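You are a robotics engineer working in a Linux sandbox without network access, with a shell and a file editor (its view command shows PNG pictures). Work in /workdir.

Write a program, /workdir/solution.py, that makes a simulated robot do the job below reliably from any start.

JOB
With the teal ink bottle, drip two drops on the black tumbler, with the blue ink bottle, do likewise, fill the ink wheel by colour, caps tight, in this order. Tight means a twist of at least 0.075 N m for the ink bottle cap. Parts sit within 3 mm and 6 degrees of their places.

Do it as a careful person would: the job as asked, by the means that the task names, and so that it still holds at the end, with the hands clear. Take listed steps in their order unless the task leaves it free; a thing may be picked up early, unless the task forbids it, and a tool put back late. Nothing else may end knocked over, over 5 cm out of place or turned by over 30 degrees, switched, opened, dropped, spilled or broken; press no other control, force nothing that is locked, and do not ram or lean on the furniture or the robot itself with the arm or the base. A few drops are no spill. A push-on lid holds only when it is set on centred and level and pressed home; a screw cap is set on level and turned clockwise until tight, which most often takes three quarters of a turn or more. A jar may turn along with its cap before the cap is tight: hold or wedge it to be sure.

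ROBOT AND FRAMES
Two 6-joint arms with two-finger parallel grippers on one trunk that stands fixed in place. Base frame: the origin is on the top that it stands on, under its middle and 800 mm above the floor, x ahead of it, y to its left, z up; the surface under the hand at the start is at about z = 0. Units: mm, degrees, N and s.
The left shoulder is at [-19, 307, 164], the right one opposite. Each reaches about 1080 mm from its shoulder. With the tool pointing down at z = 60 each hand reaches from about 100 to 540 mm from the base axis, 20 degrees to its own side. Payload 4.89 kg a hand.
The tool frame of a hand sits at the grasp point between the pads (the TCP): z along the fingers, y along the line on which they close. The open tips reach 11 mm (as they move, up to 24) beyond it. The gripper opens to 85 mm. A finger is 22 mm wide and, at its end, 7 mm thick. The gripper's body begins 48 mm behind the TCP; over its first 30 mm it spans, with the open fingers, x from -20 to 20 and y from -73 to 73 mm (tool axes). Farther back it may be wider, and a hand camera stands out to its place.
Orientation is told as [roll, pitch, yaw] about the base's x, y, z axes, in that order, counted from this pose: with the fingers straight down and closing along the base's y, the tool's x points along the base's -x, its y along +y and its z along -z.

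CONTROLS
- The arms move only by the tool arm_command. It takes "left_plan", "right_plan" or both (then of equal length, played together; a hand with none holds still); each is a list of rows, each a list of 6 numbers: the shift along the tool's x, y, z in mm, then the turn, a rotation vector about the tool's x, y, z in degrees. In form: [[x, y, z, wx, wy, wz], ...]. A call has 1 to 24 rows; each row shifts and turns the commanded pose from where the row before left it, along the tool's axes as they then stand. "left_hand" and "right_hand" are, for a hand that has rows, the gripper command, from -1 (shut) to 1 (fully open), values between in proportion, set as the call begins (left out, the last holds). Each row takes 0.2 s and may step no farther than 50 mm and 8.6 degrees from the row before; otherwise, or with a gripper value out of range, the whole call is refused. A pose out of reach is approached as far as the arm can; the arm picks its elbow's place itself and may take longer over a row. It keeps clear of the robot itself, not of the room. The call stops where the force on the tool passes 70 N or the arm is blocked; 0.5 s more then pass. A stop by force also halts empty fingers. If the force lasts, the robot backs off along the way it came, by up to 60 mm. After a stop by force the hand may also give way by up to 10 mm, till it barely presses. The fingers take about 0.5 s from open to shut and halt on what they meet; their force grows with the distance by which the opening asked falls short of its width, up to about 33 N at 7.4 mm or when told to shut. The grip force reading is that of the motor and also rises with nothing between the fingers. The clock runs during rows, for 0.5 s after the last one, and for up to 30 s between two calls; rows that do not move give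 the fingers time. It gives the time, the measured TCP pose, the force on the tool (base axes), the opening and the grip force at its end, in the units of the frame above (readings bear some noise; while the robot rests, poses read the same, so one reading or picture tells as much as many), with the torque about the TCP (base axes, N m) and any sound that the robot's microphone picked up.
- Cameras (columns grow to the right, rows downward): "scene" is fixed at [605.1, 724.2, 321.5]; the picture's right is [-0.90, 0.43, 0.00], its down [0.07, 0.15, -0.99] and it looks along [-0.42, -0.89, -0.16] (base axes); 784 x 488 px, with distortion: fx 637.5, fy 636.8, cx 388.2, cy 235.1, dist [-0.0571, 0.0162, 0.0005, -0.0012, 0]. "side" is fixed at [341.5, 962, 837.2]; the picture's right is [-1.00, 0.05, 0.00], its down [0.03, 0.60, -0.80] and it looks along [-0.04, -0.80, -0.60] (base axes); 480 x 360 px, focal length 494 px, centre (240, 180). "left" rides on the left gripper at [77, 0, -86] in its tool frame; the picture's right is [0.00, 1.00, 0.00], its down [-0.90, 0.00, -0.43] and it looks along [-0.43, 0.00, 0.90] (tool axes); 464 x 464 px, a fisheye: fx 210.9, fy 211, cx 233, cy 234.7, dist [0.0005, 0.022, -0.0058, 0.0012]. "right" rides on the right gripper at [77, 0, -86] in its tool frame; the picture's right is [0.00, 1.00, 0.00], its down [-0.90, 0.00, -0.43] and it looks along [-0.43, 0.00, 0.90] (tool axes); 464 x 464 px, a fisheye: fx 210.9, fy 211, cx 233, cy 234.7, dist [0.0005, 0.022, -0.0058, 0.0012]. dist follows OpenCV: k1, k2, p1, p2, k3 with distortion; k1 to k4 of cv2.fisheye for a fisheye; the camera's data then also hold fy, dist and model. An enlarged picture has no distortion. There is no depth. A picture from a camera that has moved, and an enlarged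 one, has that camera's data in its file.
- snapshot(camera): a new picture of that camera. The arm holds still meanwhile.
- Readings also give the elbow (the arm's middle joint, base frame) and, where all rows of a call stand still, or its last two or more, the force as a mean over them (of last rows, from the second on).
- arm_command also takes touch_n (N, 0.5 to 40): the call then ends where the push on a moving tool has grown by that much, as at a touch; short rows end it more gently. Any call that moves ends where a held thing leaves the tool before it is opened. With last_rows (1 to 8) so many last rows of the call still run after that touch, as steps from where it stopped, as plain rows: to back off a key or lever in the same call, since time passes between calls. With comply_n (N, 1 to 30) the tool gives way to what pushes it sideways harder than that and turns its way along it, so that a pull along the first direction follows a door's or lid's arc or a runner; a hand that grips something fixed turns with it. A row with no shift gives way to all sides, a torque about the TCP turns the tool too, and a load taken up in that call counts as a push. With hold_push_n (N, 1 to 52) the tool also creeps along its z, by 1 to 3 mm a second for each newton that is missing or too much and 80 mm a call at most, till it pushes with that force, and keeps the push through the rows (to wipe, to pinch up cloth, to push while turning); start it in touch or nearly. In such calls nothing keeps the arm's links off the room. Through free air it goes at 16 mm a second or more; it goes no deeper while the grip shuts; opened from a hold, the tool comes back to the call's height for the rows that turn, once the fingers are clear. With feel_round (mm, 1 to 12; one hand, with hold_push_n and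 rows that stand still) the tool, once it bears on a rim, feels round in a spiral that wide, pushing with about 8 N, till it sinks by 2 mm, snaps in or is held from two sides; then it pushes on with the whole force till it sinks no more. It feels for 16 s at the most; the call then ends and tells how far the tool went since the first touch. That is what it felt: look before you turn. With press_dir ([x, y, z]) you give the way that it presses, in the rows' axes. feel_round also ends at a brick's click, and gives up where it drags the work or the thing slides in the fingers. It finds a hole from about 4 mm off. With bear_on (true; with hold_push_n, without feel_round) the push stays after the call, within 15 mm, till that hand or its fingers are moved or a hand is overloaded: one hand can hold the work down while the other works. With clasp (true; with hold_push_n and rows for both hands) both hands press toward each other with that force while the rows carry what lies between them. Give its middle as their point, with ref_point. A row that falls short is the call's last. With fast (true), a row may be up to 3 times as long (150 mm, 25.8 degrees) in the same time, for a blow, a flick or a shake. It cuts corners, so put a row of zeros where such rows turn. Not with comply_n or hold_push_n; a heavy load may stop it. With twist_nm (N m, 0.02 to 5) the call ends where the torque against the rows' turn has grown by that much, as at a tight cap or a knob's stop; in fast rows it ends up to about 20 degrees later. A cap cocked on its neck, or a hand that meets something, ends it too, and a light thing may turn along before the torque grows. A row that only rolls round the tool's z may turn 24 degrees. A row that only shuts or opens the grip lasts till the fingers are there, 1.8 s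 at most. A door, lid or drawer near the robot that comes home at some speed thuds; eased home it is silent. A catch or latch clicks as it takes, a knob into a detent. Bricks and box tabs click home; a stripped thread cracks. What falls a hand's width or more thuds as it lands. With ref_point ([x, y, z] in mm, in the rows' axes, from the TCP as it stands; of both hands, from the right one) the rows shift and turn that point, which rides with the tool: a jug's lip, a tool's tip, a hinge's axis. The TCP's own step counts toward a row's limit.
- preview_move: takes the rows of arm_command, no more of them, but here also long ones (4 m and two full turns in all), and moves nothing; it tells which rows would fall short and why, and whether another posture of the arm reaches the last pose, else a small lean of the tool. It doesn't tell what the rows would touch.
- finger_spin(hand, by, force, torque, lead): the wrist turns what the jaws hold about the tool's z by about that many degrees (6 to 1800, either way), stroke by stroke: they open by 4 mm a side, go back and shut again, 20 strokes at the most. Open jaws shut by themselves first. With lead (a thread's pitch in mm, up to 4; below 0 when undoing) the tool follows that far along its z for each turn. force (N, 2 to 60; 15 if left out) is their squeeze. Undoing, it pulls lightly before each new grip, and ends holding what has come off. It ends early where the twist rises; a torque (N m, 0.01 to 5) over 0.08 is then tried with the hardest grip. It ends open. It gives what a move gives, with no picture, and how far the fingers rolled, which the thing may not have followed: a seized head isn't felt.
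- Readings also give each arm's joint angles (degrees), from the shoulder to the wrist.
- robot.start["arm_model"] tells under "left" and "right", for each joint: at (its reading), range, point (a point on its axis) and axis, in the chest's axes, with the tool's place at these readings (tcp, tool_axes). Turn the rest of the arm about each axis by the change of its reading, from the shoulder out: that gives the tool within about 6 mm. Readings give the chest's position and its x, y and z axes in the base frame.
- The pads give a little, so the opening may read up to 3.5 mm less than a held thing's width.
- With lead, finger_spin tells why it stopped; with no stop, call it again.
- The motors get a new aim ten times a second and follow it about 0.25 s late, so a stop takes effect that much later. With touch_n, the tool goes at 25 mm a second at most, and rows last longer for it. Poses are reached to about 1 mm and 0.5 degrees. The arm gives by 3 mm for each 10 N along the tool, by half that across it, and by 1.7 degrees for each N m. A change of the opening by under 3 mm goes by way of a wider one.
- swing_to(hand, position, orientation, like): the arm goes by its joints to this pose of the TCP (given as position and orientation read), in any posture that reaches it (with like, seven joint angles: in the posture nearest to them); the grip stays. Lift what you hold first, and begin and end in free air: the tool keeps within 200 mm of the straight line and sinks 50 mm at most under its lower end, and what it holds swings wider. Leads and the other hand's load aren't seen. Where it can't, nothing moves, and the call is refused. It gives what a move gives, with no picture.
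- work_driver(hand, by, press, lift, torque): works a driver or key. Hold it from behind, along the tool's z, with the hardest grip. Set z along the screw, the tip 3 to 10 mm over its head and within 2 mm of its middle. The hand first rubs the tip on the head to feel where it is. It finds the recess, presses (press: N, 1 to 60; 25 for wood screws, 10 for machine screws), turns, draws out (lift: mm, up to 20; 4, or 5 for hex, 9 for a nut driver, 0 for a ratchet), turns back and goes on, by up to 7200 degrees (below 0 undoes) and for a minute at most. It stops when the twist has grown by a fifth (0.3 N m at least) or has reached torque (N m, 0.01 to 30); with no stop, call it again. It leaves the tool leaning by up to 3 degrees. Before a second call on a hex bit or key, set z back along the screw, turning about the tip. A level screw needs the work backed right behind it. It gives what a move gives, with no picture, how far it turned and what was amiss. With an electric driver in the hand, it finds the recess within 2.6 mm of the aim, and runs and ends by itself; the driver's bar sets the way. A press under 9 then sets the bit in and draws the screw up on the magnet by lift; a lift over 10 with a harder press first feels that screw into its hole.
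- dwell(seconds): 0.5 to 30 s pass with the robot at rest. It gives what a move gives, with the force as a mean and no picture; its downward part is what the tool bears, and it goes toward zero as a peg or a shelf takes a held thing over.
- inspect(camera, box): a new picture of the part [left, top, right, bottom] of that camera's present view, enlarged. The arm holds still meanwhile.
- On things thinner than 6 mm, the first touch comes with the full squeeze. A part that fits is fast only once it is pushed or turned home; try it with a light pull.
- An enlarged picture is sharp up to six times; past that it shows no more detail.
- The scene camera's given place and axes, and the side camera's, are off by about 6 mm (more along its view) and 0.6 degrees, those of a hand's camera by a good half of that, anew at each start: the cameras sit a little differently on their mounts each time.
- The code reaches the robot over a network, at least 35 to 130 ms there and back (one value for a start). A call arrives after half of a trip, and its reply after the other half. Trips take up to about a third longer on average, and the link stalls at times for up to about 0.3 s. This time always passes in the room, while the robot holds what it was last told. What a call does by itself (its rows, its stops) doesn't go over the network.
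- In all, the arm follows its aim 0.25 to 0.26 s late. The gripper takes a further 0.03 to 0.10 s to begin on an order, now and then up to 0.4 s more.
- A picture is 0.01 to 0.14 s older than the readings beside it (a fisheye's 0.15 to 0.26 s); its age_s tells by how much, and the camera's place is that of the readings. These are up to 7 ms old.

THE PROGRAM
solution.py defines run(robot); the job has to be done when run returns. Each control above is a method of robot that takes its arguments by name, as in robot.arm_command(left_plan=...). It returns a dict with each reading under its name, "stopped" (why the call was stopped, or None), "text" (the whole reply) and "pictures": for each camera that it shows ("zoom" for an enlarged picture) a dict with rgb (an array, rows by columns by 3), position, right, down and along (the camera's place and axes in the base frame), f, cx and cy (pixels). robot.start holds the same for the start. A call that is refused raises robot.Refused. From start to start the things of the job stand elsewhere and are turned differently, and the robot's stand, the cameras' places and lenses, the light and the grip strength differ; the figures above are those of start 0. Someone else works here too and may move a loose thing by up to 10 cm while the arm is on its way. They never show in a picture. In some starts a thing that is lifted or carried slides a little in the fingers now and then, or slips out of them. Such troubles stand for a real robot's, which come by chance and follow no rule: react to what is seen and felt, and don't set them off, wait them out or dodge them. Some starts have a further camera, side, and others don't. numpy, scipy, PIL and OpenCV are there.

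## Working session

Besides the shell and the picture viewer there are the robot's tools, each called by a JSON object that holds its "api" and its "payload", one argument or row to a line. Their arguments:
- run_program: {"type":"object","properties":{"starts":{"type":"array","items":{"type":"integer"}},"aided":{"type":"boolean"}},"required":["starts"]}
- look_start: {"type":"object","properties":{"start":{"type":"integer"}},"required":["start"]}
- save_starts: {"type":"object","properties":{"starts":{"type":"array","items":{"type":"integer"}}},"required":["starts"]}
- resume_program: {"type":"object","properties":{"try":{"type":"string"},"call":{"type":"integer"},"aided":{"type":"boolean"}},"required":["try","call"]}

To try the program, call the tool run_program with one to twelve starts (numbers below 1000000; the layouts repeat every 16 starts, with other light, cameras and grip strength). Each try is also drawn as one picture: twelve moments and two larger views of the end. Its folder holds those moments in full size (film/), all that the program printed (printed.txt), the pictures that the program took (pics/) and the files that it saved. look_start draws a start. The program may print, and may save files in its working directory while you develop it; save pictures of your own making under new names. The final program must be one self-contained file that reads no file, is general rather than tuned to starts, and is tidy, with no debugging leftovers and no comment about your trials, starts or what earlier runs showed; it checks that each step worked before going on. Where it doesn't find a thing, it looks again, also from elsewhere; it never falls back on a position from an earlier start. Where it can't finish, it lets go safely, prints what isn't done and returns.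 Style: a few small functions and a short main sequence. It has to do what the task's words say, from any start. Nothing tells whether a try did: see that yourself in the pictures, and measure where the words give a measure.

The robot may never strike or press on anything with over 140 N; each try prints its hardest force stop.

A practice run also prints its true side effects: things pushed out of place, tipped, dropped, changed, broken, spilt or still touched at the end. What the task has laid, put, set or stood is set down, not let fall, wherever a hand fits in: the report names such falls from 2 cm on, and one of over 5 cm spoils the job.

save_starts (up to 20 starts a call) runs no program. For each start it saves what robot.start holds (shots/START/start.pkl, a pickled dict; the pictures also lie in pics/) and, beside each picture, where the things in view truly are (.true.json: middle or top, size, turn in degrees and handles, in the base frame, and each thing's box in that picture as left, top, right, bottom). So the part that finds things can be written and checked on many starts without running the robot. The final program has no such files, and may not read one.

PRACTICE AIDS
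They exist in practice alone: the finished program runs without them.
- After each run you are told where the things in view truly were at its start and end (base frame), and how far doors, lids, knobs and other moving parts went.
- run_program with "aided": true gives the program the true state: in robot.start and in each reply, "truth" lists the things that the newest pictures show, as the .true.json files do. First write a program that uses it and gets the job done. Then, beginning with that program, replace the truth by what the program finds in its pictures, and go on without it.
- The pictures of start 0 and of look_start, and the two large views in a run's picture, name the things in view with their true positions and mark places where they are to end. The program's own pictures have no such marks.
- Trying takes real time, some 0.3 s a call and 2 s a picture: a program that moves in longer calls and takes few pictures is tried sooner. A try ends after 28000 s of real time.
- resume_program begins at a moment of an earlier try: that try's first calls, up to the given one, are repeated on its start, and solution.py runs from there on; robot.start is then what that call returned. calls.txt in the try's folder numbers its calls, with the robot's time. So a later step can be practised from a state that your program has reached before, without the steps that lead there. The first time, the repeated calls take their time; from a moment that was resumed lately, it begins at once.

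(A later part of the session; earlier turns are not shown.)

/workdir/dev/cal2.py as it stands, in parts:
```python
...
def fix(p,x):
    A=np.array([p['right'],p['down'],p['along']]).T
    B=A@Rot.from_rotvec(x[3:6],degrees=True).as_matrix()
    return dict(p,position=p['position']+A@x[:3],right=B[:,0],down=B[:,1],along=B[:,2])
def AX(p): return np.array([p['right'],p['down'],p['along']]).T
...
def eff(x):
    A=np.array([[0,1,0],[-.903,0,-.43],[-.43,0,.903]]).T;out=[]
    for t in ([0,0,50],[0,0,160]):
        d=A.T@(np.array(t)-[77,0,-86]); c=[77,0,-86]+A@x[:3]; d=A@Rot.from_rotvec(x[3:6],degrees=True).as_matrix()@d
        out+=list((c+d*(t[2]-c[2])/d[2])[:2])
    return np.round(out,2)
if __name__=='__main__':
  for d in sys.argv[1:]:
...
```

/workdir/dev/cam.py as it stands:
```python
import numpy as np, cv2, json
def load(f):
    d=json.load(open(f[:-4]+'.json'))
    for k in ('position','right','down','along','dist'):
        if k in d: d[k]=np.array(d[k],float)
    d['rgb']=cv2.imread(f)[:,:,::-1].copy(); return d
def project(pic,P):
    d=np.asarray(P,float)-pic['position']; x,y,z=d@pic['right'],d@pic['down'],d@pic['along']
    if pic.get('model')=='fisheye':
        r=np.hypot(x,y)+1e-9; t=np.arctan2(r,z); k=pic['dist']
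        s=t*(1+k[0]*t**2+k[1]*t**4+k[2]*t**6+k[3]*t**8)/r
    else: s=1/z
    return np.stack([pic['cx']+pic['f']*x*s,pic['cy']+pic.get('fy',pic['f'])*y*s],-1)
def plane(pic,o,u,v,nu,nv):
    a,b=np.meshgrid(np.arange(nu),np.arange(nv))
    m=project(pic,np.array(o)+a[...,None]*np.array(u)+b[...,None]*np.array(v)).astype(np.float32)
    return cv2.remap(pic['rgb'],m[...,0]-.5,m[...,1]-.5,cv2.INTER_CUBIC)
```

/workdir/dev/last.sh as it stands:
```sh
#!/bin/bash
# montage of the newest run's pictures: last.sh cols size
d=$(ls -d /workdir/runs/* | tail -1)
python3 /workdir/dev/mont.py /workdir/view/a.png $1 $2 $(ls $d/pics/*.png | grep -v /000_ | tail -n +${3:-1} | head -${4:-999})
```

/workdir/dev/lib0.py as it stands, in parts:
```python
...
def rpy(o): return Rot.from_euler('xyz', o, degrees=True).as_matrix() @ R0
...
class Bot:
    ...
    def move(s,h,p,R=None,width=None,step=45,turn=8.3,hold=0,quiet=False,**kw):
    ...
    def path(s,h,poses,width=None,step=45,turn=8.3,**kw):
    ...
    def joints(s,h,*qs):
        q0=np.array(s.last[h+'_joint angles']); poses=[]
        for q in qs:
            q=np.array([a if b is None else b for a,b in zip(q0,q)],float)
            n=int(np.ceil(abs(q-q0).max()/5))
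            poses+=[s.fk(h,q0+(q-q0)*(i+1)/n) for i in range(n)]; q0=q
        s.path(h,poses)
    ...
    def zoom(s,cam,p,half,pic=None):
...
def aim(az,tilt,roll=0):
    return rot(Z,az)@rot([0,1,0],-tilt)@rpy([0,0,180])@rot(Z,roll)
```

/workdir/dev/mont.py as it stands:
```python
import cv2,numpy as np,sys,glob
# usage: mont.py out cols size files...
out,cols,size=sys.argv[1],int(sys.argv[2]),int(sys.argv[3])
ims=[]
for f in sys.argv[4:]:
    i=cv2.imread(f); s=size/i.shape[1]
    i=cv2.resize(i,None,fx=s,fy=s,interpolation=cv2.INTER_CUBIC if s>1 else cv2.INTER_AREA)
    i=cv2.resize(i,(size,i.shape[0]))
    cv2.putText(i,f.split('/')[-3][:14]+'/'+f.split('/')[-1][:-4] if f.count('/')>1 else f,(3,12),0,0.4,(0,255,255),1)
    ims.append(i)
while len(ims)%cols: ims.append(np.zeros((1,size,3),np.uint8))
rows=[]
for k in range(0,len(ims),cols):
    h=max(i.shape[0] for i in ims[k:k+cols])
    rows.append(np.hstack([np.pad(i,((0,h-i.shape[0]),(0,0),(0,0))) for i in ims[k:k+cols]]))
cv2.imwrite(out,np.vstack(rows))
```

View /workdir/view/a.png

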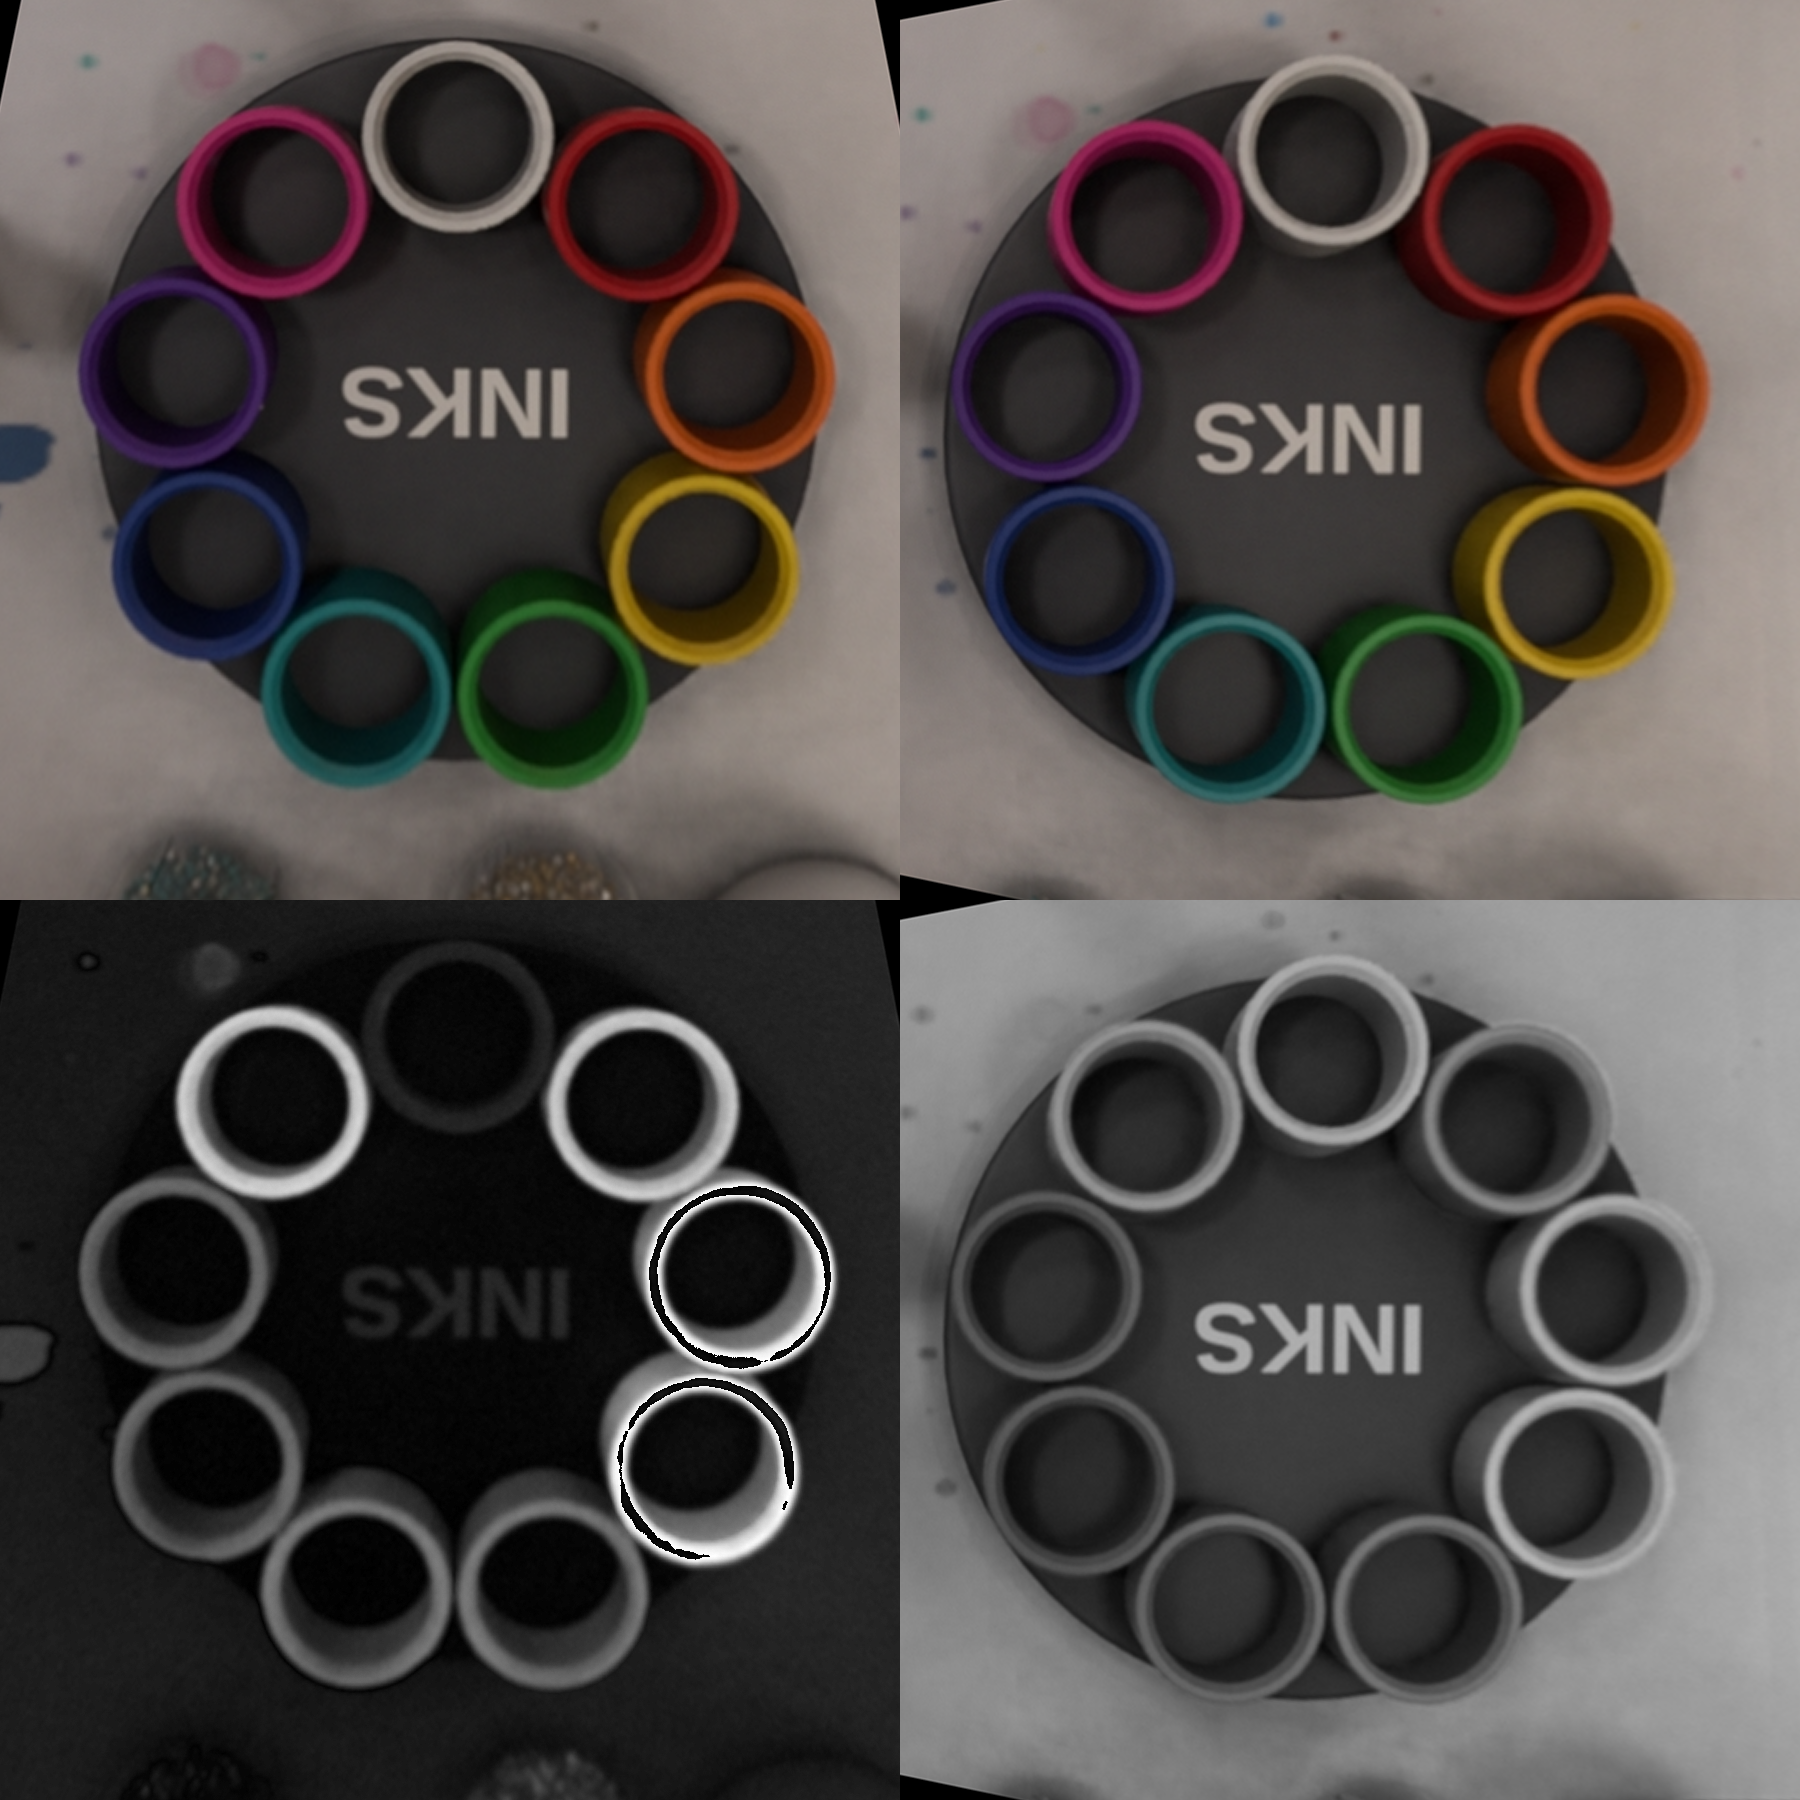

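```bash
cd /workdir; cat > dev/e21.py <<'EOF'
def run(robot):
    b=Bot(robot)
    b.move('left',[400,0,300],rpy([0,0,0]),quiet=True)
    q=b.last['right_joint angles']
    b.joints('right',[max(0,q[0])]+[None]*6,[10,-40,0,70,30,90,0],[60,-45,0,70,25,90,0])
    w=np.array([416,-200,26.])
    def look(w,az,t,d,half):
        R=aim(az,t); p=w-R@(np.array([77,0,-86])+d*np.array([-.33,0,.944]))
        b.move('left',p,R,hold=3)
        b.zoom('left',w,half)
    for az,t,d in ((180,0,230),(180,40,240),(180,-20,330),(270,0,330),(270,35,240),(180,0,340),(90,0,230),(90,-20,300),(0,0,330),(0,35,270),(0,0,230)):
        look(w,az,t,d,90)
    b.move('left',[400,-200,230],aim(90,0))
    look(np.array([223,-201,45.]),180,0,250,50)
    look(np.array([223,-201,45.]),180,50,200,50)
    look(np.array([223,-201,45.]),270,50,200,50)
    look(np.array([223,-201,45.]),290,70,230,50)
    look(np.array([187,-99,45.]),290,70,230,50)
EOF
cat dev/lib0.py dev/e21.py > solution.py
```

```text
(no output)
```

{"api": "run_program", "payload": {
  "starts": [2],
  "aided": true
}}

```text
start 2: the program ran to its end; ended at 52 s after 35 calls; force stops 0; side effects: none; picture: runs/019_start2/film.png
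truly, at the start (base frame, mm): teal ink bottle middle [223.0, -201.0, 43.0], turned -82.0 degrees; black tumbler middle [350.0, 135.0, 96.0], turned 0.0 degrees; blue ink bottle middle [211.0, -258.0, 43.0], turned -70.0 degrees; red ink bottle middle [275.0, -173.0, 43.0], turned 78.0 degrees; orange ink bottle middle [363.0, -347.0, 43.0], turned -89.0 degrees; yellow ink bottle middle [297.0, -229.0, 43.0], turned -81.0 degrees; green ink bottle middle [283.0, -277.0, 43.0], turned -88.0 degrees; purple ink bottle middle [184.0, -313.0, 43.0], turned -62.0 degrees; pink ink bottle middle [234.0, -380.0, 43.0], turned 95.0 degrees; white ink bottle middle [187.0, -99.0, 43.0], turned -85.0 degrees; ink bottle cap middle [180.0, -166.0, 17.0], turned -101.0 degrees; ink bottle cap middle [162.0, -233.0, 17.0], turned -90.0 degrees; ink bottle cap middle [299.0, -397.0, 73.0], turned -106.0 degrees; ink bottle cap middle [234.0, -380.0, 73.0], turned 95.0 degrees; ink bottle cap middle [363.0, -347.0, 73.0], turned -89.0 degrees; turner arm middle [350.0, 245.0, 96.0], turned 0.0 degrees
truly, at the end (base frame, mm): teal ink bottle middle [223.0, -201.0, 43.0], turned -82.0 degrees; black tumbler middle [350.0, 135.0, 96.0], turned -179.0 degrees; blue ink bottle middle [211.0, -258.0, 43.0], turned -70.0 degrees; red ink bottle middle [275.0, -173.0, 43.0], turned 78.0 degrees; orange ink bottle middle [363.0, -347.0, 43.0], turned -89.0 degrees; yellow ink bottle middle [297.0, -229.0, 43.0], turned -81.0 degrees; green ink bottle middle [283.0, -277.0, 43.0], turned -88.0 degrees; purple ink bottle middle [184.0, -313.0, 43.0], turned -62.0 degrees; pink ink bottle middle [234.0, -380.0, 43.0], turned 95.0 degrees; white ink bottle middle [187.0, -99.0,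 43.0], turned -85.0 degrees; ink bottle cap middle [180.0, -166.0, 17.0], turned -101.0 degrees; ink bottle cap middle [162.0, -233.0, 17.0], turned -90.0 degrees; ink bottle cap middle [187.0, -99.0, 73.0], turned -85.0 degrees; ink bottle cap middle [275.0, -173.0, 73.0], turned 78.0 degrees; ink bottle cap middle [297.0, -229.0, 73.0], turned -81.0 degrees; parchment sheet middle [365.0, 89.0, 1.0], its own corners [[202.0, 272.0, 0.0], [224.0, -112.0, 5.0], [529.0, -94.0, 5.0], [506.0, 290.0, 0.0]], 100% lying open
truly, parts that move: dial turns from 0 (shut) to 355 (open) degrees: 0 at the start, 0 to 0 on the way, 0 at the end
] at [417.3, -199.7, 156.6] [0.0, 0.0, 0.0] F [0.1, 0.1, 0.6] M [0.0, -0.02, -0.01] w 85.5 g 0.1 q7 49.2  {}
left t 11.1 aim [ 504.7 -200.   135.1] at [504.7, -199.5, 135.2] [-0.3, 39.9, -0.2] F [0.2, 0.5, 0.8] M [0.02, 0.02, 0.0] w 85.5 g 0.1 q7 29.8  {}
left t 13.9 aim [ 308.9 -200.   227. ] at [309.3, -198.5, 226.8] [-0.2, -19.8, 0.2] F [-0.2, -0.3, -0.6] M [0.01, 0.0, 0.0] w 85.5 g 0.1 q7 61.5  {}
left t 17.5 aim [ 416.  -231.9  251.5] at [417.2, -231.7, 251.4] [0.2, 0.0, 89.9] F [-0.9, 0.0, 0.2] M [-0.02, -0.01, 0.02] w 85.5 g 0.0 q7 140.7  {}
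left t 19.8 aim [ 416.  -121.2  142.4] at [417.1, -121.1, 143.1] [0.3, 35.0, 90.1] F [-0.3, 0.2, -0.6] M [0.0, 0.03, -0.01] w 85.5 g 0.0 q7 129.4  {}
left t 23.4 aim [ 380.8 -200.   261. ] at [380.8, -200.0, 261.2] [0.1, 0.2, 0.0] F [-0.2, 1.0, -0.5] M [0.01, -0.02, 0.02] w 85.5 g 0.1 q7 51.5  {}
left t 26.8 aim [ 416.  -201.1  157.1] at [416.0, -201.1, 157.1] [0.0, -0.2, -89.9] F [0.5, 0.6, -0.6] M [-0.02, 0.0, 0.02] w 85.5 g 0.2 q7 -40.6  {}
left t 28.6 aim [ 416.  -111.9  203.8] at [416.1, -112.5, 204.8] [0.1, -19.8, -89.9] F [-0.4, -0.3, 0.5] M [0.0, -0.02, -0.02] w 85.5 g 0.1 q7 -50.0  {}
left t 32.3 aim [ 447.9 -200.   251.5] at [448.6, -199.9, 251.8] [0.1, 0.1, 179.9] F [0.1, -0.3, -0.3] M [-0.04, 0.0, 0.03] w 85.5 g 0.1 q7 -132.7  {}
left t 34.5 aim [ 329.  -200.   171.3] at [329.9, -199.5, 172.1] [0.2, 34.8, -179.9] F [-0.4, 0.4, 0.3] M [0.0, 0.01, 0.02] w 85.5 g 0.2 q7 -118.8  {}
left t 36.7 aim [ 414.9 -200.   157.1] at [415.4, -199.6, 158.2] [0.3, 0.1, -179.9] F [-0.3, 0.8, 0.2] M [0.01, -0.03, 0.03] w 85.5 g 0.1 q7 -130.6  {}
left t 39.5 aim [ 400. -200.  230.] at [400.6, -199.5, 229.5] [-0.2, -0.3, -89.9] F [-0.3, -0.4, -0.3] M [0.03, -0.04, 0.0] w 85.5 g 0.1 q7 -39.7  {}
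left t 42.9 aim [ 217.5 -201.   195. ] at [218.4, -201.4, 195.1] [0.0, 0.1, 0.0] F [-0.2, -0.6, 0.7] M [-0.02, 0.01, -0.01] w 85.5 g 0.2 q7 63.6  {}
left t 45.5 aim [ 308.8 -201.   102.7] at [309.8, -201.0, 103.0] [-0.2, 49.7, 0.3] F [0.3, -0.2, 0.1] M [0.0, -0.03, 0.01] w 85.5 g 0.1 q7 33.0  {}
left t 49.0 aim [ 223.  -115.2  102.7] at [224.5, -114.7, 103.1] [-0.1, 50.3, 89.9] F [0.3, 0.3, -0.2] M [-0.02, 0.02, 0.01] w 85.5 g 0.1 q7 146.8  {}
left t 51.0 aim [180.7 -84.9  88.8] at [181.7, -84.8, 89.5] [0.4, 70.0, 110.2] F [-0.1, -0.1, -0.3] M [0.01, 0.0, -0.01] w 85.5 g 0.1 q7 174.5  {}
left t 52.0 aim [144.7  17.1  88.8] at [164.2, -35.9, 89.2] [0.3, 70.0, 110.2] F [-0.7, 0.6, 0.1] M [-0.02, 0.0, 0.01] w 85.5 g 0.1 q7 173.1  {}
```

```bash
cd /workdir; dev/last.sh 4 400
```

```text
(no output)
```

View /workdir/view/a.png

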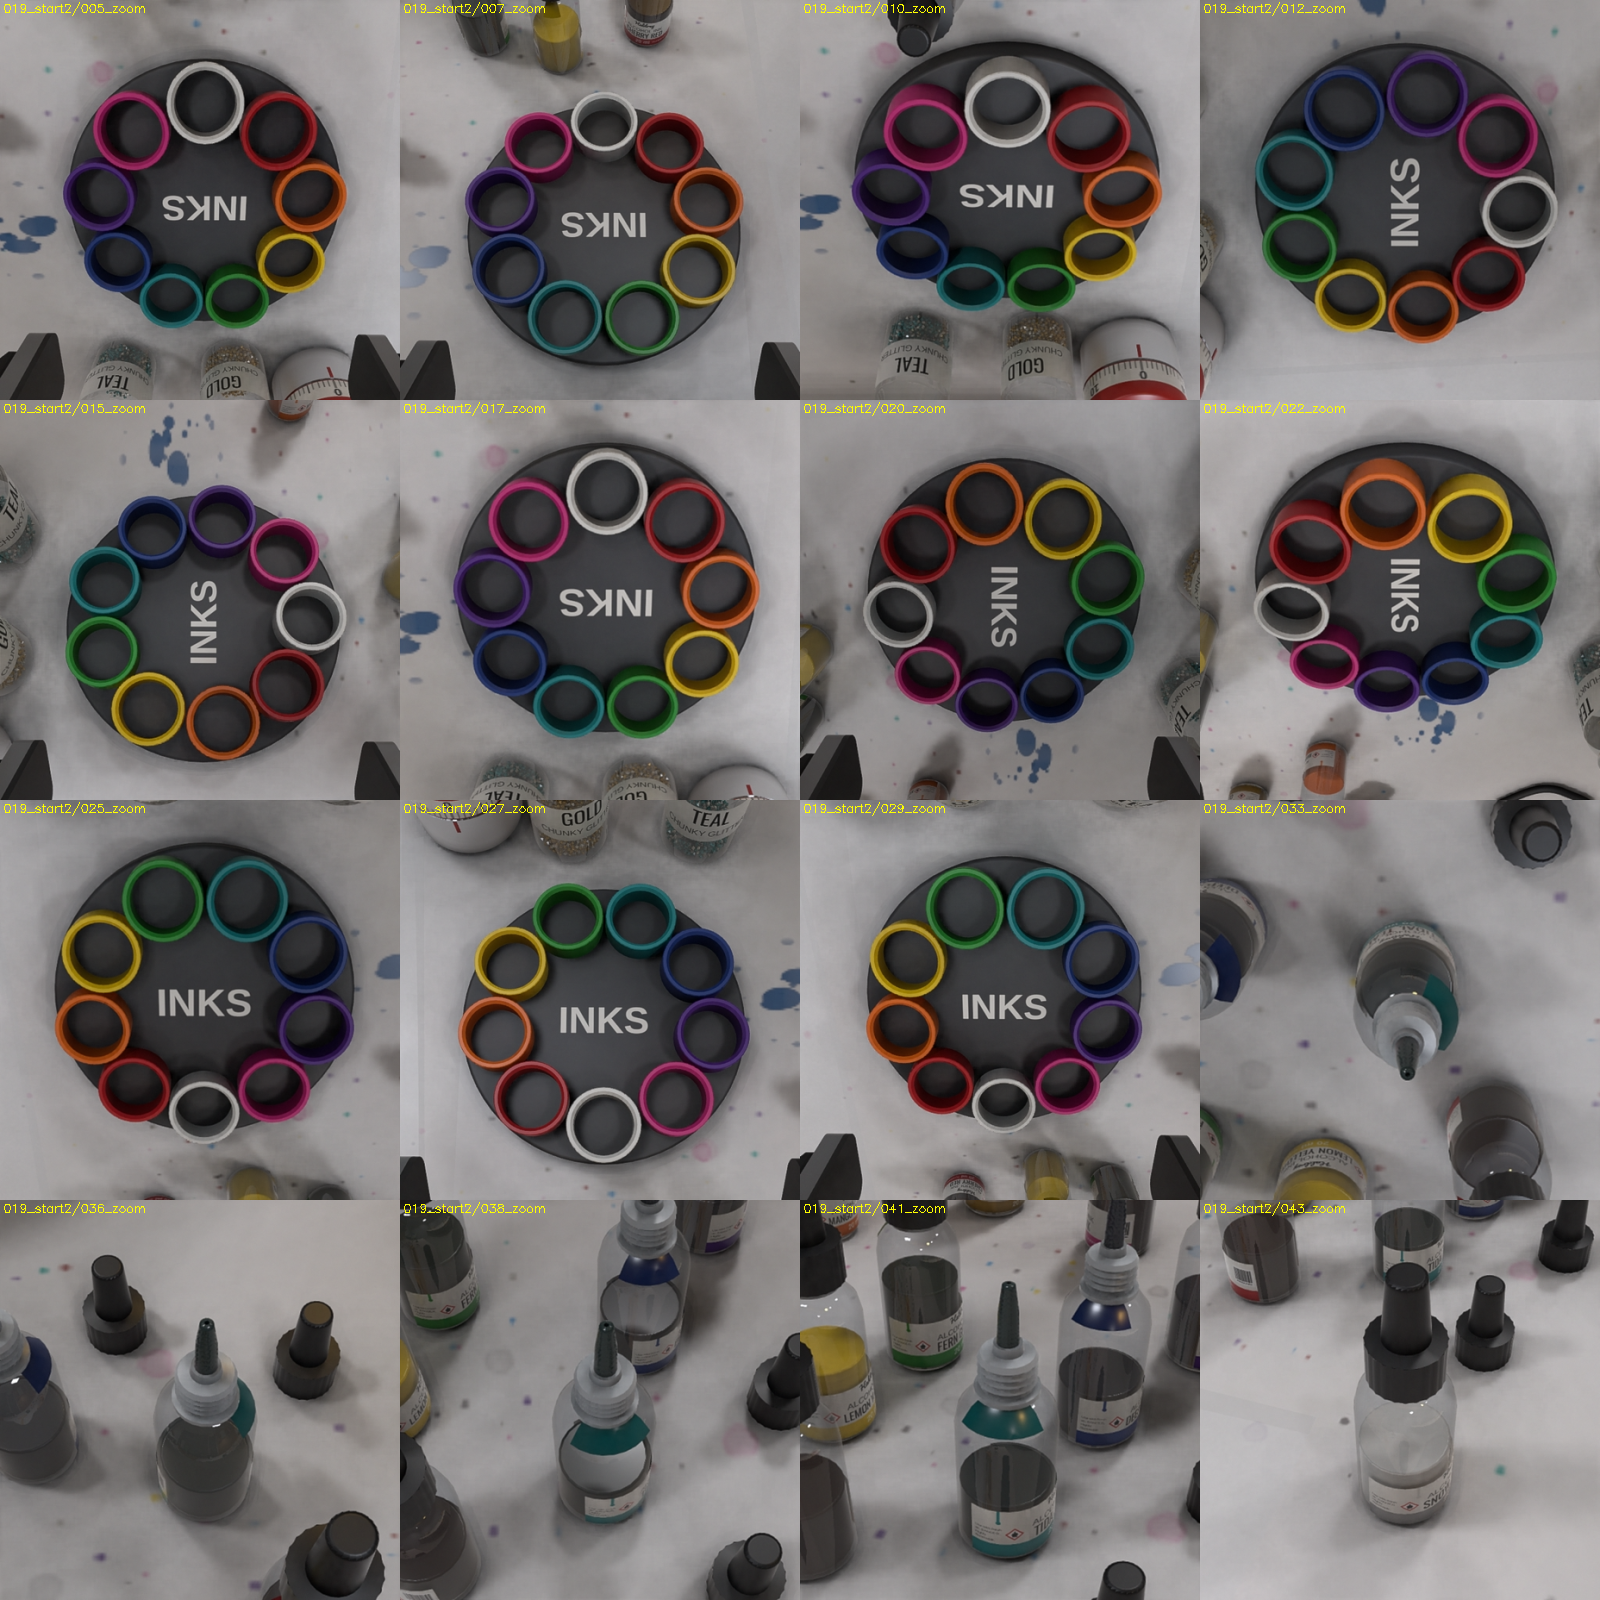

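```bash
cd /workdir; cat > dev/vis.py <<'EOF'
import numpy as np, cv2
from scipy.spatial.transform import Rotation as Rot
class View:
    def __init__(self, pic, mount):
        axes = np.array([pic['right'], pic['down'], pic['along']], float).T
        self.pic = pic
        self.eye = pic['position'] + axes @ mount[:3]
        self.axes = axes @ Rot.from_rotvec(mount[3:6], degrees=True).as_matrix()
    def pixel(self, points):
        x, y, z = np.moveaxis((points - self.eye) @ self.axes, -1, 0)
        if self.pic.get('model') == 'fisheye':
            r = np.hypot(x, y) + 1e-9
            t = np.arctan2(r, z)
            s = t * np.polyval([*self.pic['dist'][::-1], 1], t * t) / r
        else:
            s = 1 / np.maximum(z, 1e-3)
        f = self.pic['f']
        return np.stack([self.pic['cx'] + f * x * s, self.pic['cy'] + self.pic.get('fy', f) * y * s], -1)
    def colour(self, points):
        at = self.pixel(points).astype(np.float32) - 0.5
        return cv2.remap(self.pic['rgb'].astype(np.float32), at, None, cv2.INTER_LINEAR, borderMode=cv2.BORDER_REPLICATE)
    def onto(self, points, z):
        ray = points - self.eye
        return self.eye + ray * (z - self.eye[2]) / ray[..., 2:]
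def grid(centre, half, step):
    n = int(round(half / step))
    x, y = np.mgrid[-n:n + 1, -n:n + 1] * step
    return np.dstack([x, y, 0 * x]) + centre
def edges(image, floor, blur=1.0):
    image = cv2.GaussianBlur(image.astype(np.float32), (0, 0), blur)
    g = np.dstack(np.gradient(image))
    return g / np.sqrt((g * g).sum(2, keepdims=True) + floor ** 2)
def peak(score):
    i, j = np.add(np.unravel_index(score[1:-1, 1:-1].argmax(), np.subtract(score.shape, 2)), 1)
    fine = [np.clip((c - a) / (4 * b - 2 * a - 2 * c + 1e-9), -1, 1) for a, b, c in (score[i - 1:i + 2, j], score[i, j - 1:j + 2])]
    return np.array([i, j]) + fine - np.subtract(score.shape, 1) / 2, score[i, j]
EOF
cat > dev/t2.py <<'EOF'
import sys,glob,numpy as np,cv2
sys.path.insert(0,'dev')
from cam import load
from vis import *
from cal2 import eff
from scipy.optimize import least_squares
def ring(v,c,reach,st=.3,ro=18.6,ri=16.2):
    im=v.colour(grid(c,21+reach,st)); ch=np.ptp(im,axis=2)
    r=np.linalg.norm(grid([0,0,0],21,st),axis=2)
    t=np.clip((ro-r)/st+.5,0,1)-WI*np.clip((ri-r)/st+.5,0,1)
    T=edges(t,5,1.0); s=cv2.matchTemplate(edges(np.log(ch+25),.05,1.5),T,cv2.TM_CCORR)/np.linalg.norm(T,axis=2).sum()
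    d,q=peak(s); return c+np.r_[d*st,0],q
def wells(x):
    a=np.radians(x[8]+180-40*np.arange(1,9)); return np.c_[x[6]+x[10]*np.cos(a),x[7]+x[10]*np.sin(a),np.full(8,x[9])]
def fit(P,free,z0=26,r0=56.5):
    x=np.r_[np.zeros(6),416,P[0]['position'][1]//100*100+100 if False else Y,0,z0,r0]
    for reach in (10,3,2):
        obs=[];Q=[]
        for p in P:
            v=View(p,x); f=[ring(v,c,reach) for c in wells(x)]; Q+=[a[1] for a in f]
            obs.append((np.array([a[0] for a in f])-v.eye)@v.axes)
        def res(y):
            y2=x.copy(); y2[free]=y; out=[]
            for p,o in zip(P,obs):
                v=View(p,y2); out.append((v.onto(v.eye+o@v.axes.T,y2[9])-wells(y2))[:,:2])
            return np.ravel(out)
        r=least_squares(res,x[free],loss='soft_l1',f_scale=.2); x[free]=r.x
    print(x.round(2),'rms',r.fun.std().round(3),'q',np.round([min(Q),np.mean(Q)],2),eff(x)); 
    if len(P)>5: print((np.sqrt(np.diag(np.linalg.inv(r.jac.T@r.jac)))*r.fun.std()).round(3)); print(r.fun.reshape(len(P),8,2).mean(1).round(2).T)
    return x
if __name__=='__main__':
  np.set_printoptions(suppress=True,linewidth=200)
  for WI in (0,0.3,1):
    Y=-200
    P=[load(f) for f in sorted(glob.glob('runs/019_start2/pics/*zoom.png'))][:11]
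    x=fit(P,list(range(11))); np.save('runs/019_start2/mount.npy',x)
    for s,Y in ((2,-200),(12,-200),(16,-150)):
        y=fit([load(f) for f in sorted(glob.glob(f'runs/018_start{s}/pics/*zoom.png'))][:4],list(range(9)),x[9],x[10]); np.save(f'runs/018_start{s}/mount.npy',y)
EOF
python3 dev/t2.py
```

```text
[  -0.74   -1.43  -10.26   -0.09   -0.12   -0.43  415.69 -199.54    0.21   25.18   57.24] rms 0.121 q [0.79 0.88] [ 0.49 -1.    2.54 -1.58]
[0.099 0.097 0.488 0.02  0.026 0.116 0.016 0.017 0.12  0.049 0.1  ]
[[-0.03  0.03  0.02 -0.05 -0.01  0.03 -0.02  0.05  0.19 -0.15 -0.02]
 [ 0.12 -0.13  0.04 -0.12 -0.07  0.05  0.01 -0.13  0.05  0.2  -0.03]]
[ -10.95   -0.15   -9.8     0.02    2.9    -6.67  415.51 -199.54    7.08   25.18   57.24] rms 0.105 q [0.8  0.88] [ 0.08 -1.22  2.29 -1.98]
[  11.44   -0.4     6.33    0.43   -3.24    7.7   417.04 -199.39   -8.3    25.18   57.24] rms 0.075 q [0.83 0.89] [2.99 1.75 2.14 2.31]
[   2.84    2.28    3.67   -0.23   -1.36    2.82  414.74 -150.09   -3.51   25.18   57.24] rms 0.089 q [0.78 0.87] [-2.91 -1.36 -3.87 -1.44]
[  -0.73   -1.4   -10.29   -0.09   -0.13   -0.41  415.7  -199.55    0.2    25.14   57.25] rms 0.122 q [0.74 0.82] [ 0.47 -1.01  2.53 -1.58]
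[0.101 0.098 0.491 0.02  0.026 0.119 0.016 0.017 0.123 0.05  0.1  ]
[[-0.03  0.01  0.03 -0.05 -0.01  0.02 -0.01  0.05  0.19 -0.16 -0.02]
 [ 0.13 -0.16  0.05 -0.13 -0.06  0.04  0.02 -0.14  0.06  0.19 -0.02]]
[ -11.9    -0.04   -9.78    0.01    3.19   -7.28  415.51 -199.53    7.76   25.14   57.25] rms 0.106 q [0.75 0.82] [ 0.06 -1.22  2.25 -2.01]
[  12.59   -0.26    6.43    0.42   -3.61    8.5   417.07 -199.39   -9.18   25.14   57.25] rms 0.075 q [0.75 0.83] [2.97 1.79 2.09 2.35]
[   1.25    2.2     3.65   -0.24   -0.83    1.74  414.76 -150.09   -2.31   25.14   57.25] rms 0.086 q [0.73 0.81] [-2.92 -1.31 -3.9  -1.34]
[  -0.72   -1.34  -10.39   -0.08   -0.13   -0.39  415.71 -199.55    0.18   25.08   57.28] rms 0.129 q [0.65 0.74] [ 0.42 -1.02  2.52 -1.58]
[0.109 0.105 0.52  0.021 0.029 0.131 0.017 0.018 0.135 0.052 0.107]
[[-0.02 -0.01  0.05 -0.07 -0.02  0.01 -0.    0.07  0.19 -0.17 -0.03]
 [ 0.14 -0.2   0.05 -0.15 -0.05  0.03  0.04 -0.15  0.06  0.18 -0.01]]
[ -13.42    0.16   -9.8     0.      3.65   -8.26  415.52 -199.52    8.85   25.08   57.28] rms 0.114 q [0.67 0.75] [ 0.01 -1.21  2.2  -2.05]
[  14.29   -0.04    6.53    0.4    -4.17    9.7   417.11 -199.4   -10.49   25.08   57.28] rms 0.085 q [0.65 0.75] [2.93 1.86 2.02 2.4 ]
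[  -0.12    2.14    3.59   -0.25   -0.37    0.81  414.77 -150.08   -1.27   25.08   57.28] rms 0.095 q [0.64 0.73] [-2.94 -1.27 -3.93 -1.26]
```

```bash
cd /workdir; cat > dev/t3.py <<'EOF'
import sys,glob,numpy as np,cv2
sys.path.insert(0,'dev')
from cam import load
from vis import *
from cal2 import eff
from t2 import ring,wells
import t2
t2.WI=.3
from scipy.optimize import least_squares
np.set_printoptions(suppress=True,linewidth=200)
def fit(P,free,Y,z0=25.2,r0=57.2):
    x=np.r_[np.zeros(6),416,Y,0,z0,r0,0,0,0]
    for reach in (10,3,2):
        obs=[];Q=[]
        for p in P:
            v=View(p,x); f=[ring(v,c,reach+3) for c in wells(x)]; Q+=[a[1] for a in f]
            obs.append((np.array([a[0] for a in f])-v.eye)@v.axes)
        def res(y):
            y2=x.copy(); y2[free]=y; out=[]
            for p,o in zip(P,obs):
                o=o/o[:,2:]*[1+y2[11]/100,1+y2[11]/100,1]+[y2[12]/211,y2[13]/211,0]
                v=View(p,y2); out.append((v.onto(v.eye+o@v.axes.T,y2[9])-wells(y2))[:,:2])
            return np.r_[np.ravel(out),y2[3:6]*.3]
        r=least_squares(res,x[free],loss='soft_l1',f_scale=.2); x[free]=r.x
    print(x.round(2),'rms',r.fun.std().round(3),'q',np.round([min(Q),np.mean(Q)],2),eff(x)); 
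    print('   ',(np.sqrt(np.diag(np.linalg.inv(r.jac.T@r.jac)))*r.fun.std()).round(3))
    return x
P=[load(f) for f in sorted(glob.glob('runs/019_start2/pics/*zoom.png'))][:11]
x=fit(P,list(range(12)),-200)
fit(P,list(range(14)),-200)
for s,Y in ((2,-200),(12,-200),(16,-150)):
    P=[load(f) for f in sorted(glob.glob(f'runs/018_start{s}/pics/*zoom.png'))][:4]
    fit(P,list(range(9))+[11],Y,x[9],x[10])
    np.save(f'runs/018_start{s}/mount.npy',fit(P,list(range(9)),Y,x[9],x[10]))
    P=[load(f) for f in sorted(glob.glob(f'runs/018_start{s}/pics/*left.png'))][2:6]
    fit(P,list(range(9))+[11],Y,x[9],x[10])
EOF
python3 dev/t3.py
```

```text
[  -0.73   -1.42  -10.31   -0.11   -0.13   -0.39  415.7  -199.55    0.17   25.15   57.46    0.38    0.      0.  ] rms 0.121 q [0.74 0.82] [ 0.41 -1.03  2.43 -1.58]
    [0.1   0.098 0.481 0.037 0.025 0.112 0.016 0.017 0.116 0.052 0.301 0.502]
[  -0.73   -1.43  -10.27   -0.21    0.01   -0.34  415.7  -199.55    0.13   25.14   57.3     0.12   -0.53   -0.43] rms 0.119 q [0.74 0.81] [ 0.09 -0.64  1.95 -0.92]
    [0.101 0.096 0.472 0.155 0.122 0.113 0.015 0.016 0.116 0.056 0.391 0.643 0.449 0.65 ]
[  -0.8    -1.54   -8.32   -0.14   -0.18   -0.21  415.55 -199.55   -0.06   25.15   57.46    1.08    0.      0.  ] rms 0.111 q [0.74 0.82] [ 0.63 -1.27  2.15 -1.75]
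    [0.589 0.216 0.845 0.048 0.174 0.358 0.028 0.027 0.396 0.353]
[  -0.88   -1.12  -11.11   -0.06   -0.16   -0.19  415.56 -199.54   -0.08   25.15   57.46    0.      0.      0.  ] rms 0.116 q [0.75 0.82] [ 0.19 -1.3   2.52 -1.74]
    [0.617 0.195 0.104 0.042 0.18  0.368 0.029 0.028 0.408]
[   0.51   -2.91  -22.31   -0.48   -0.25   -0.21  416.18 -199.81    0.05   25.15   57.46   -2.9     0.      0.  ] rms 0.325 q [0.17 0.36] [-0.2  -0.22  3.86 -0.84]
    [0.802 1.682 4.28  0.262 0.113 0.049 0.216 0.117 0.099 1.124]
[   0.9    -1.68    7.47    0.34    0.21    0.3   416.98 -199.36   -0.12   25.15   57.46    1.02    0.      0.  ] rms 0.093 q [0.75 0.83] [3.54 1.37 2.19 1.97]
    [0.471 0.163 0.596 0.037 0.15  0.314 0.022 0.023 0.347 0.266]
[   0.85   -1.29    5.04    0.42    0.21    0.3   416.98 -199.36   -0.12   25.15   57.46    0.      0.      0.  ] rms 0.101 q [0.75 0.82] [3.15 1.35 2.52 1.97]
    [0.517 0.157 0.084 0.037 0.163 0.341 0.023 0.024 0.376]
[   1.28   -8.25  -28.06   -0.84    0.14    0.24  417.86 -199.68    0.09   25.15   57.46   -8.66    0.      0.  ] rms 0.489 q [0.16 0.3 ] [4.1  1.68 8.38 2.14]
    [1.55  3.064 8.567 0.461 0.224 0.081 0.351 0.241 0.164 2.169]
[  -1.22    1.66    5.51   -0.39    0.      0.02  414.76 -150.06   -0.39   25.15   57.46    1.21    0.      0.  ] rms 0.087 q [0.72 0.81] [-2.63 -1.21 -4.33 -1.19]
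    [0.397 0.153 0.554 0.036 0.13  0.259 0.021 0.021 0.288 0.251]
[  -1.28    2.13    2.78   -0.28    0.02    0.03  414.77 -150.07   -0.41   25.15   57.46    0.      0.      0.  ] rms 0.096 q [0.73 0.8 ] [-3.09 -1.24 -3.94 -1.18]
    [0.448 0.146 0.079 0.034 0.145 0.287 0.022 0.023 0.32 ]
[  -2.64    1.49   -7.91   -0.58    0.3    -0.1   415.32 -150.47    0.05   25.15   57.46   -2.39    0.      0.  ] rms 0.798 q [0.1  0.28] [-4.29 -1.76 -3.22 -1.34]
    [ 1.891  4.806 10.415  0.78   0.272  0.144  0.541  0.335  0.253  2.859]
```

```bash
cd /workdir; sed -i 's/^P=\[load.*019.*/if __name__!="__main__": raise SystemExit/; /^x=fit(P,list(range(12))/d; /^fit(P,list(range(14))/d' dev/t3.py; python3 - <<'EOF'
import re
s=open('/workdir/dev/t3.py').read()
s=s[:s.index('if __name__!=')]+'''
if __name__=='__main__':
  P=[load(f) for f in sorted(glob.glob('runs/019_start2/pics/*zoom.png'))][:11]
  np.save('runs/019_start2/mount.npy',fit(P,list(range(10)),-200,26,57))
  for s,Y in ((2,-200),(12,-200),(16,-150)):
    P=[load(f) for f in sorted(glob.glob(f'runs/018_start{s}/pics/*zoom.png'))][:4]
    np.save(f'runs/018_start{s}/mount.npy',fit(P,list(range(9)),Y,26,57))
'''
open('/workdir/dev/t3.py','w').write(s)
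EOF
python3 dev/t3.py; cat > dev/t4.py <<'EOF'
import sys,glob,numpy as np,cv2
sys.path.insert(0,'dev')
from cam import load
from vis import *
def pl(v,o,u,w):
    a,b=np.meshgrid(np.arange(-200,201)*.1,(950-np.arange(1001))*.1)
    im=v.colour(np.array(o)+a[...,None]*np.array(u)+b[...,None]*np.array(w))
    im=(255*(im/im.max())**.7).astype(np.uint8)
    for z in range(0,96,5):
        cv2.line(im,(0,950-z*10),(25,950-z*10),(255,0,0)); cv2.putText(im,str(z),(0,948-z*10),0,.4,(255,0,0))
        for r in range(-15,16,5): cv2.circle(im,(200+r*10,950-z*10),1,(255,255,0))
    return im
v=View(load('runs/018_start12/pics/036_zoom.png'),np.load('runs/018_start12/mount.npy'))
a=np.radians(-3)
ims=[pl(v,[238-43,-409+2.2,14.25],[np.sin(a),-np.cos(a),0],[np.cos(a),np.sin(a),0])]
x=np.load('runs/019_start2/mount.npy')
CAP=[(56,10.6),(70,10.6),(70,6.6),(90,4.9)]
OPEN=[(0,13.5),(2,14.25),(25,13.5),(45,14.25),(55,8),(65,7.5),(68,5),(68,2.7),(86,1.6)]
for f,c,S in (('041',[223,-200.6,-.85],OPEN),('036',[223,-200.6,-.85],OPEN),('043',[187,-98.6,-.85],CAP)):
    v=View(load(f'runs/019_start2/pics/{f}_zoom.png'),x); d=np.array(c)-v.eye; d[2]=0; d/=np.linalg.norm(d); u=np.array([d[1],-d[0],0])
    im=pl(v,c,u,[0,0,1])
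    for z,r in S:
        t=np.linspace(0,6.283,25); P=np.c_[r*np.cos(t),r*np.sin(t),z+0*t]+c
        ray=P-v.eye; Q=v.eye+ray*(((c-v.eye)@d)/(ray@d))[:,None]-c
        for q in Q: cv2.circle(im,(int(200+10*q@u),int(950-10*q[2])),1,(0,255,0),-1)
    ims.append(im)
cv2.imwrite('view/a.png',np.hstack(ims)[:,:,::-1])
EOF
python3 dev/t4.py
```

```text
[  -0.72   -1.5    -9.     -0.08   -0.13   -0.41  415.7  -199.55    0.2    25.18   57.      0.      0.      0.  ] rms 0.125 q [0.73 0.82] [ 0.71 -1.    2.48 -1.57]
    [0.104 0.096 0.092 0.02  0.027 0.119 0.016 0.017 0.123 0.051]
[  -0.81   -0.51   -9.77    0.05   -0.17   -0.21  415.55 -199.56   -0.06   26.     57.      0.      0.      0.  ] rms 0.108 q [0.74 0.82] [-0.03 -1.27  2.23 -1.75]
    [0.567 0.175 0.095 0.038 0.168 0.346 0.027 0.027 0.384]
[   0.94   -0.73    6.25    0.52    0.19    0.32  416.97 -199.38   -0.15   26.     57.      0.      0.      0.  ] rms 0.089 q [0.75 0.83] [2.89 1.37 2.22 1.96]
    [0.452 0.133 0.072 0.031 0.144 0.304 0.021 0.022 0.336]
[  -1.21    2.66    3.93   -0.18    0.      0.01  414.76 -150.08   -0.39   26.     57.      0.      0.      0.  ] rms 0.079 q [0.73 0.81] [-3.29 -1.2  -4.19 -1.18]
    [0.359 0.114 0.063 0.026 0.118 0.235 0.019 0.018 0.262]
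```

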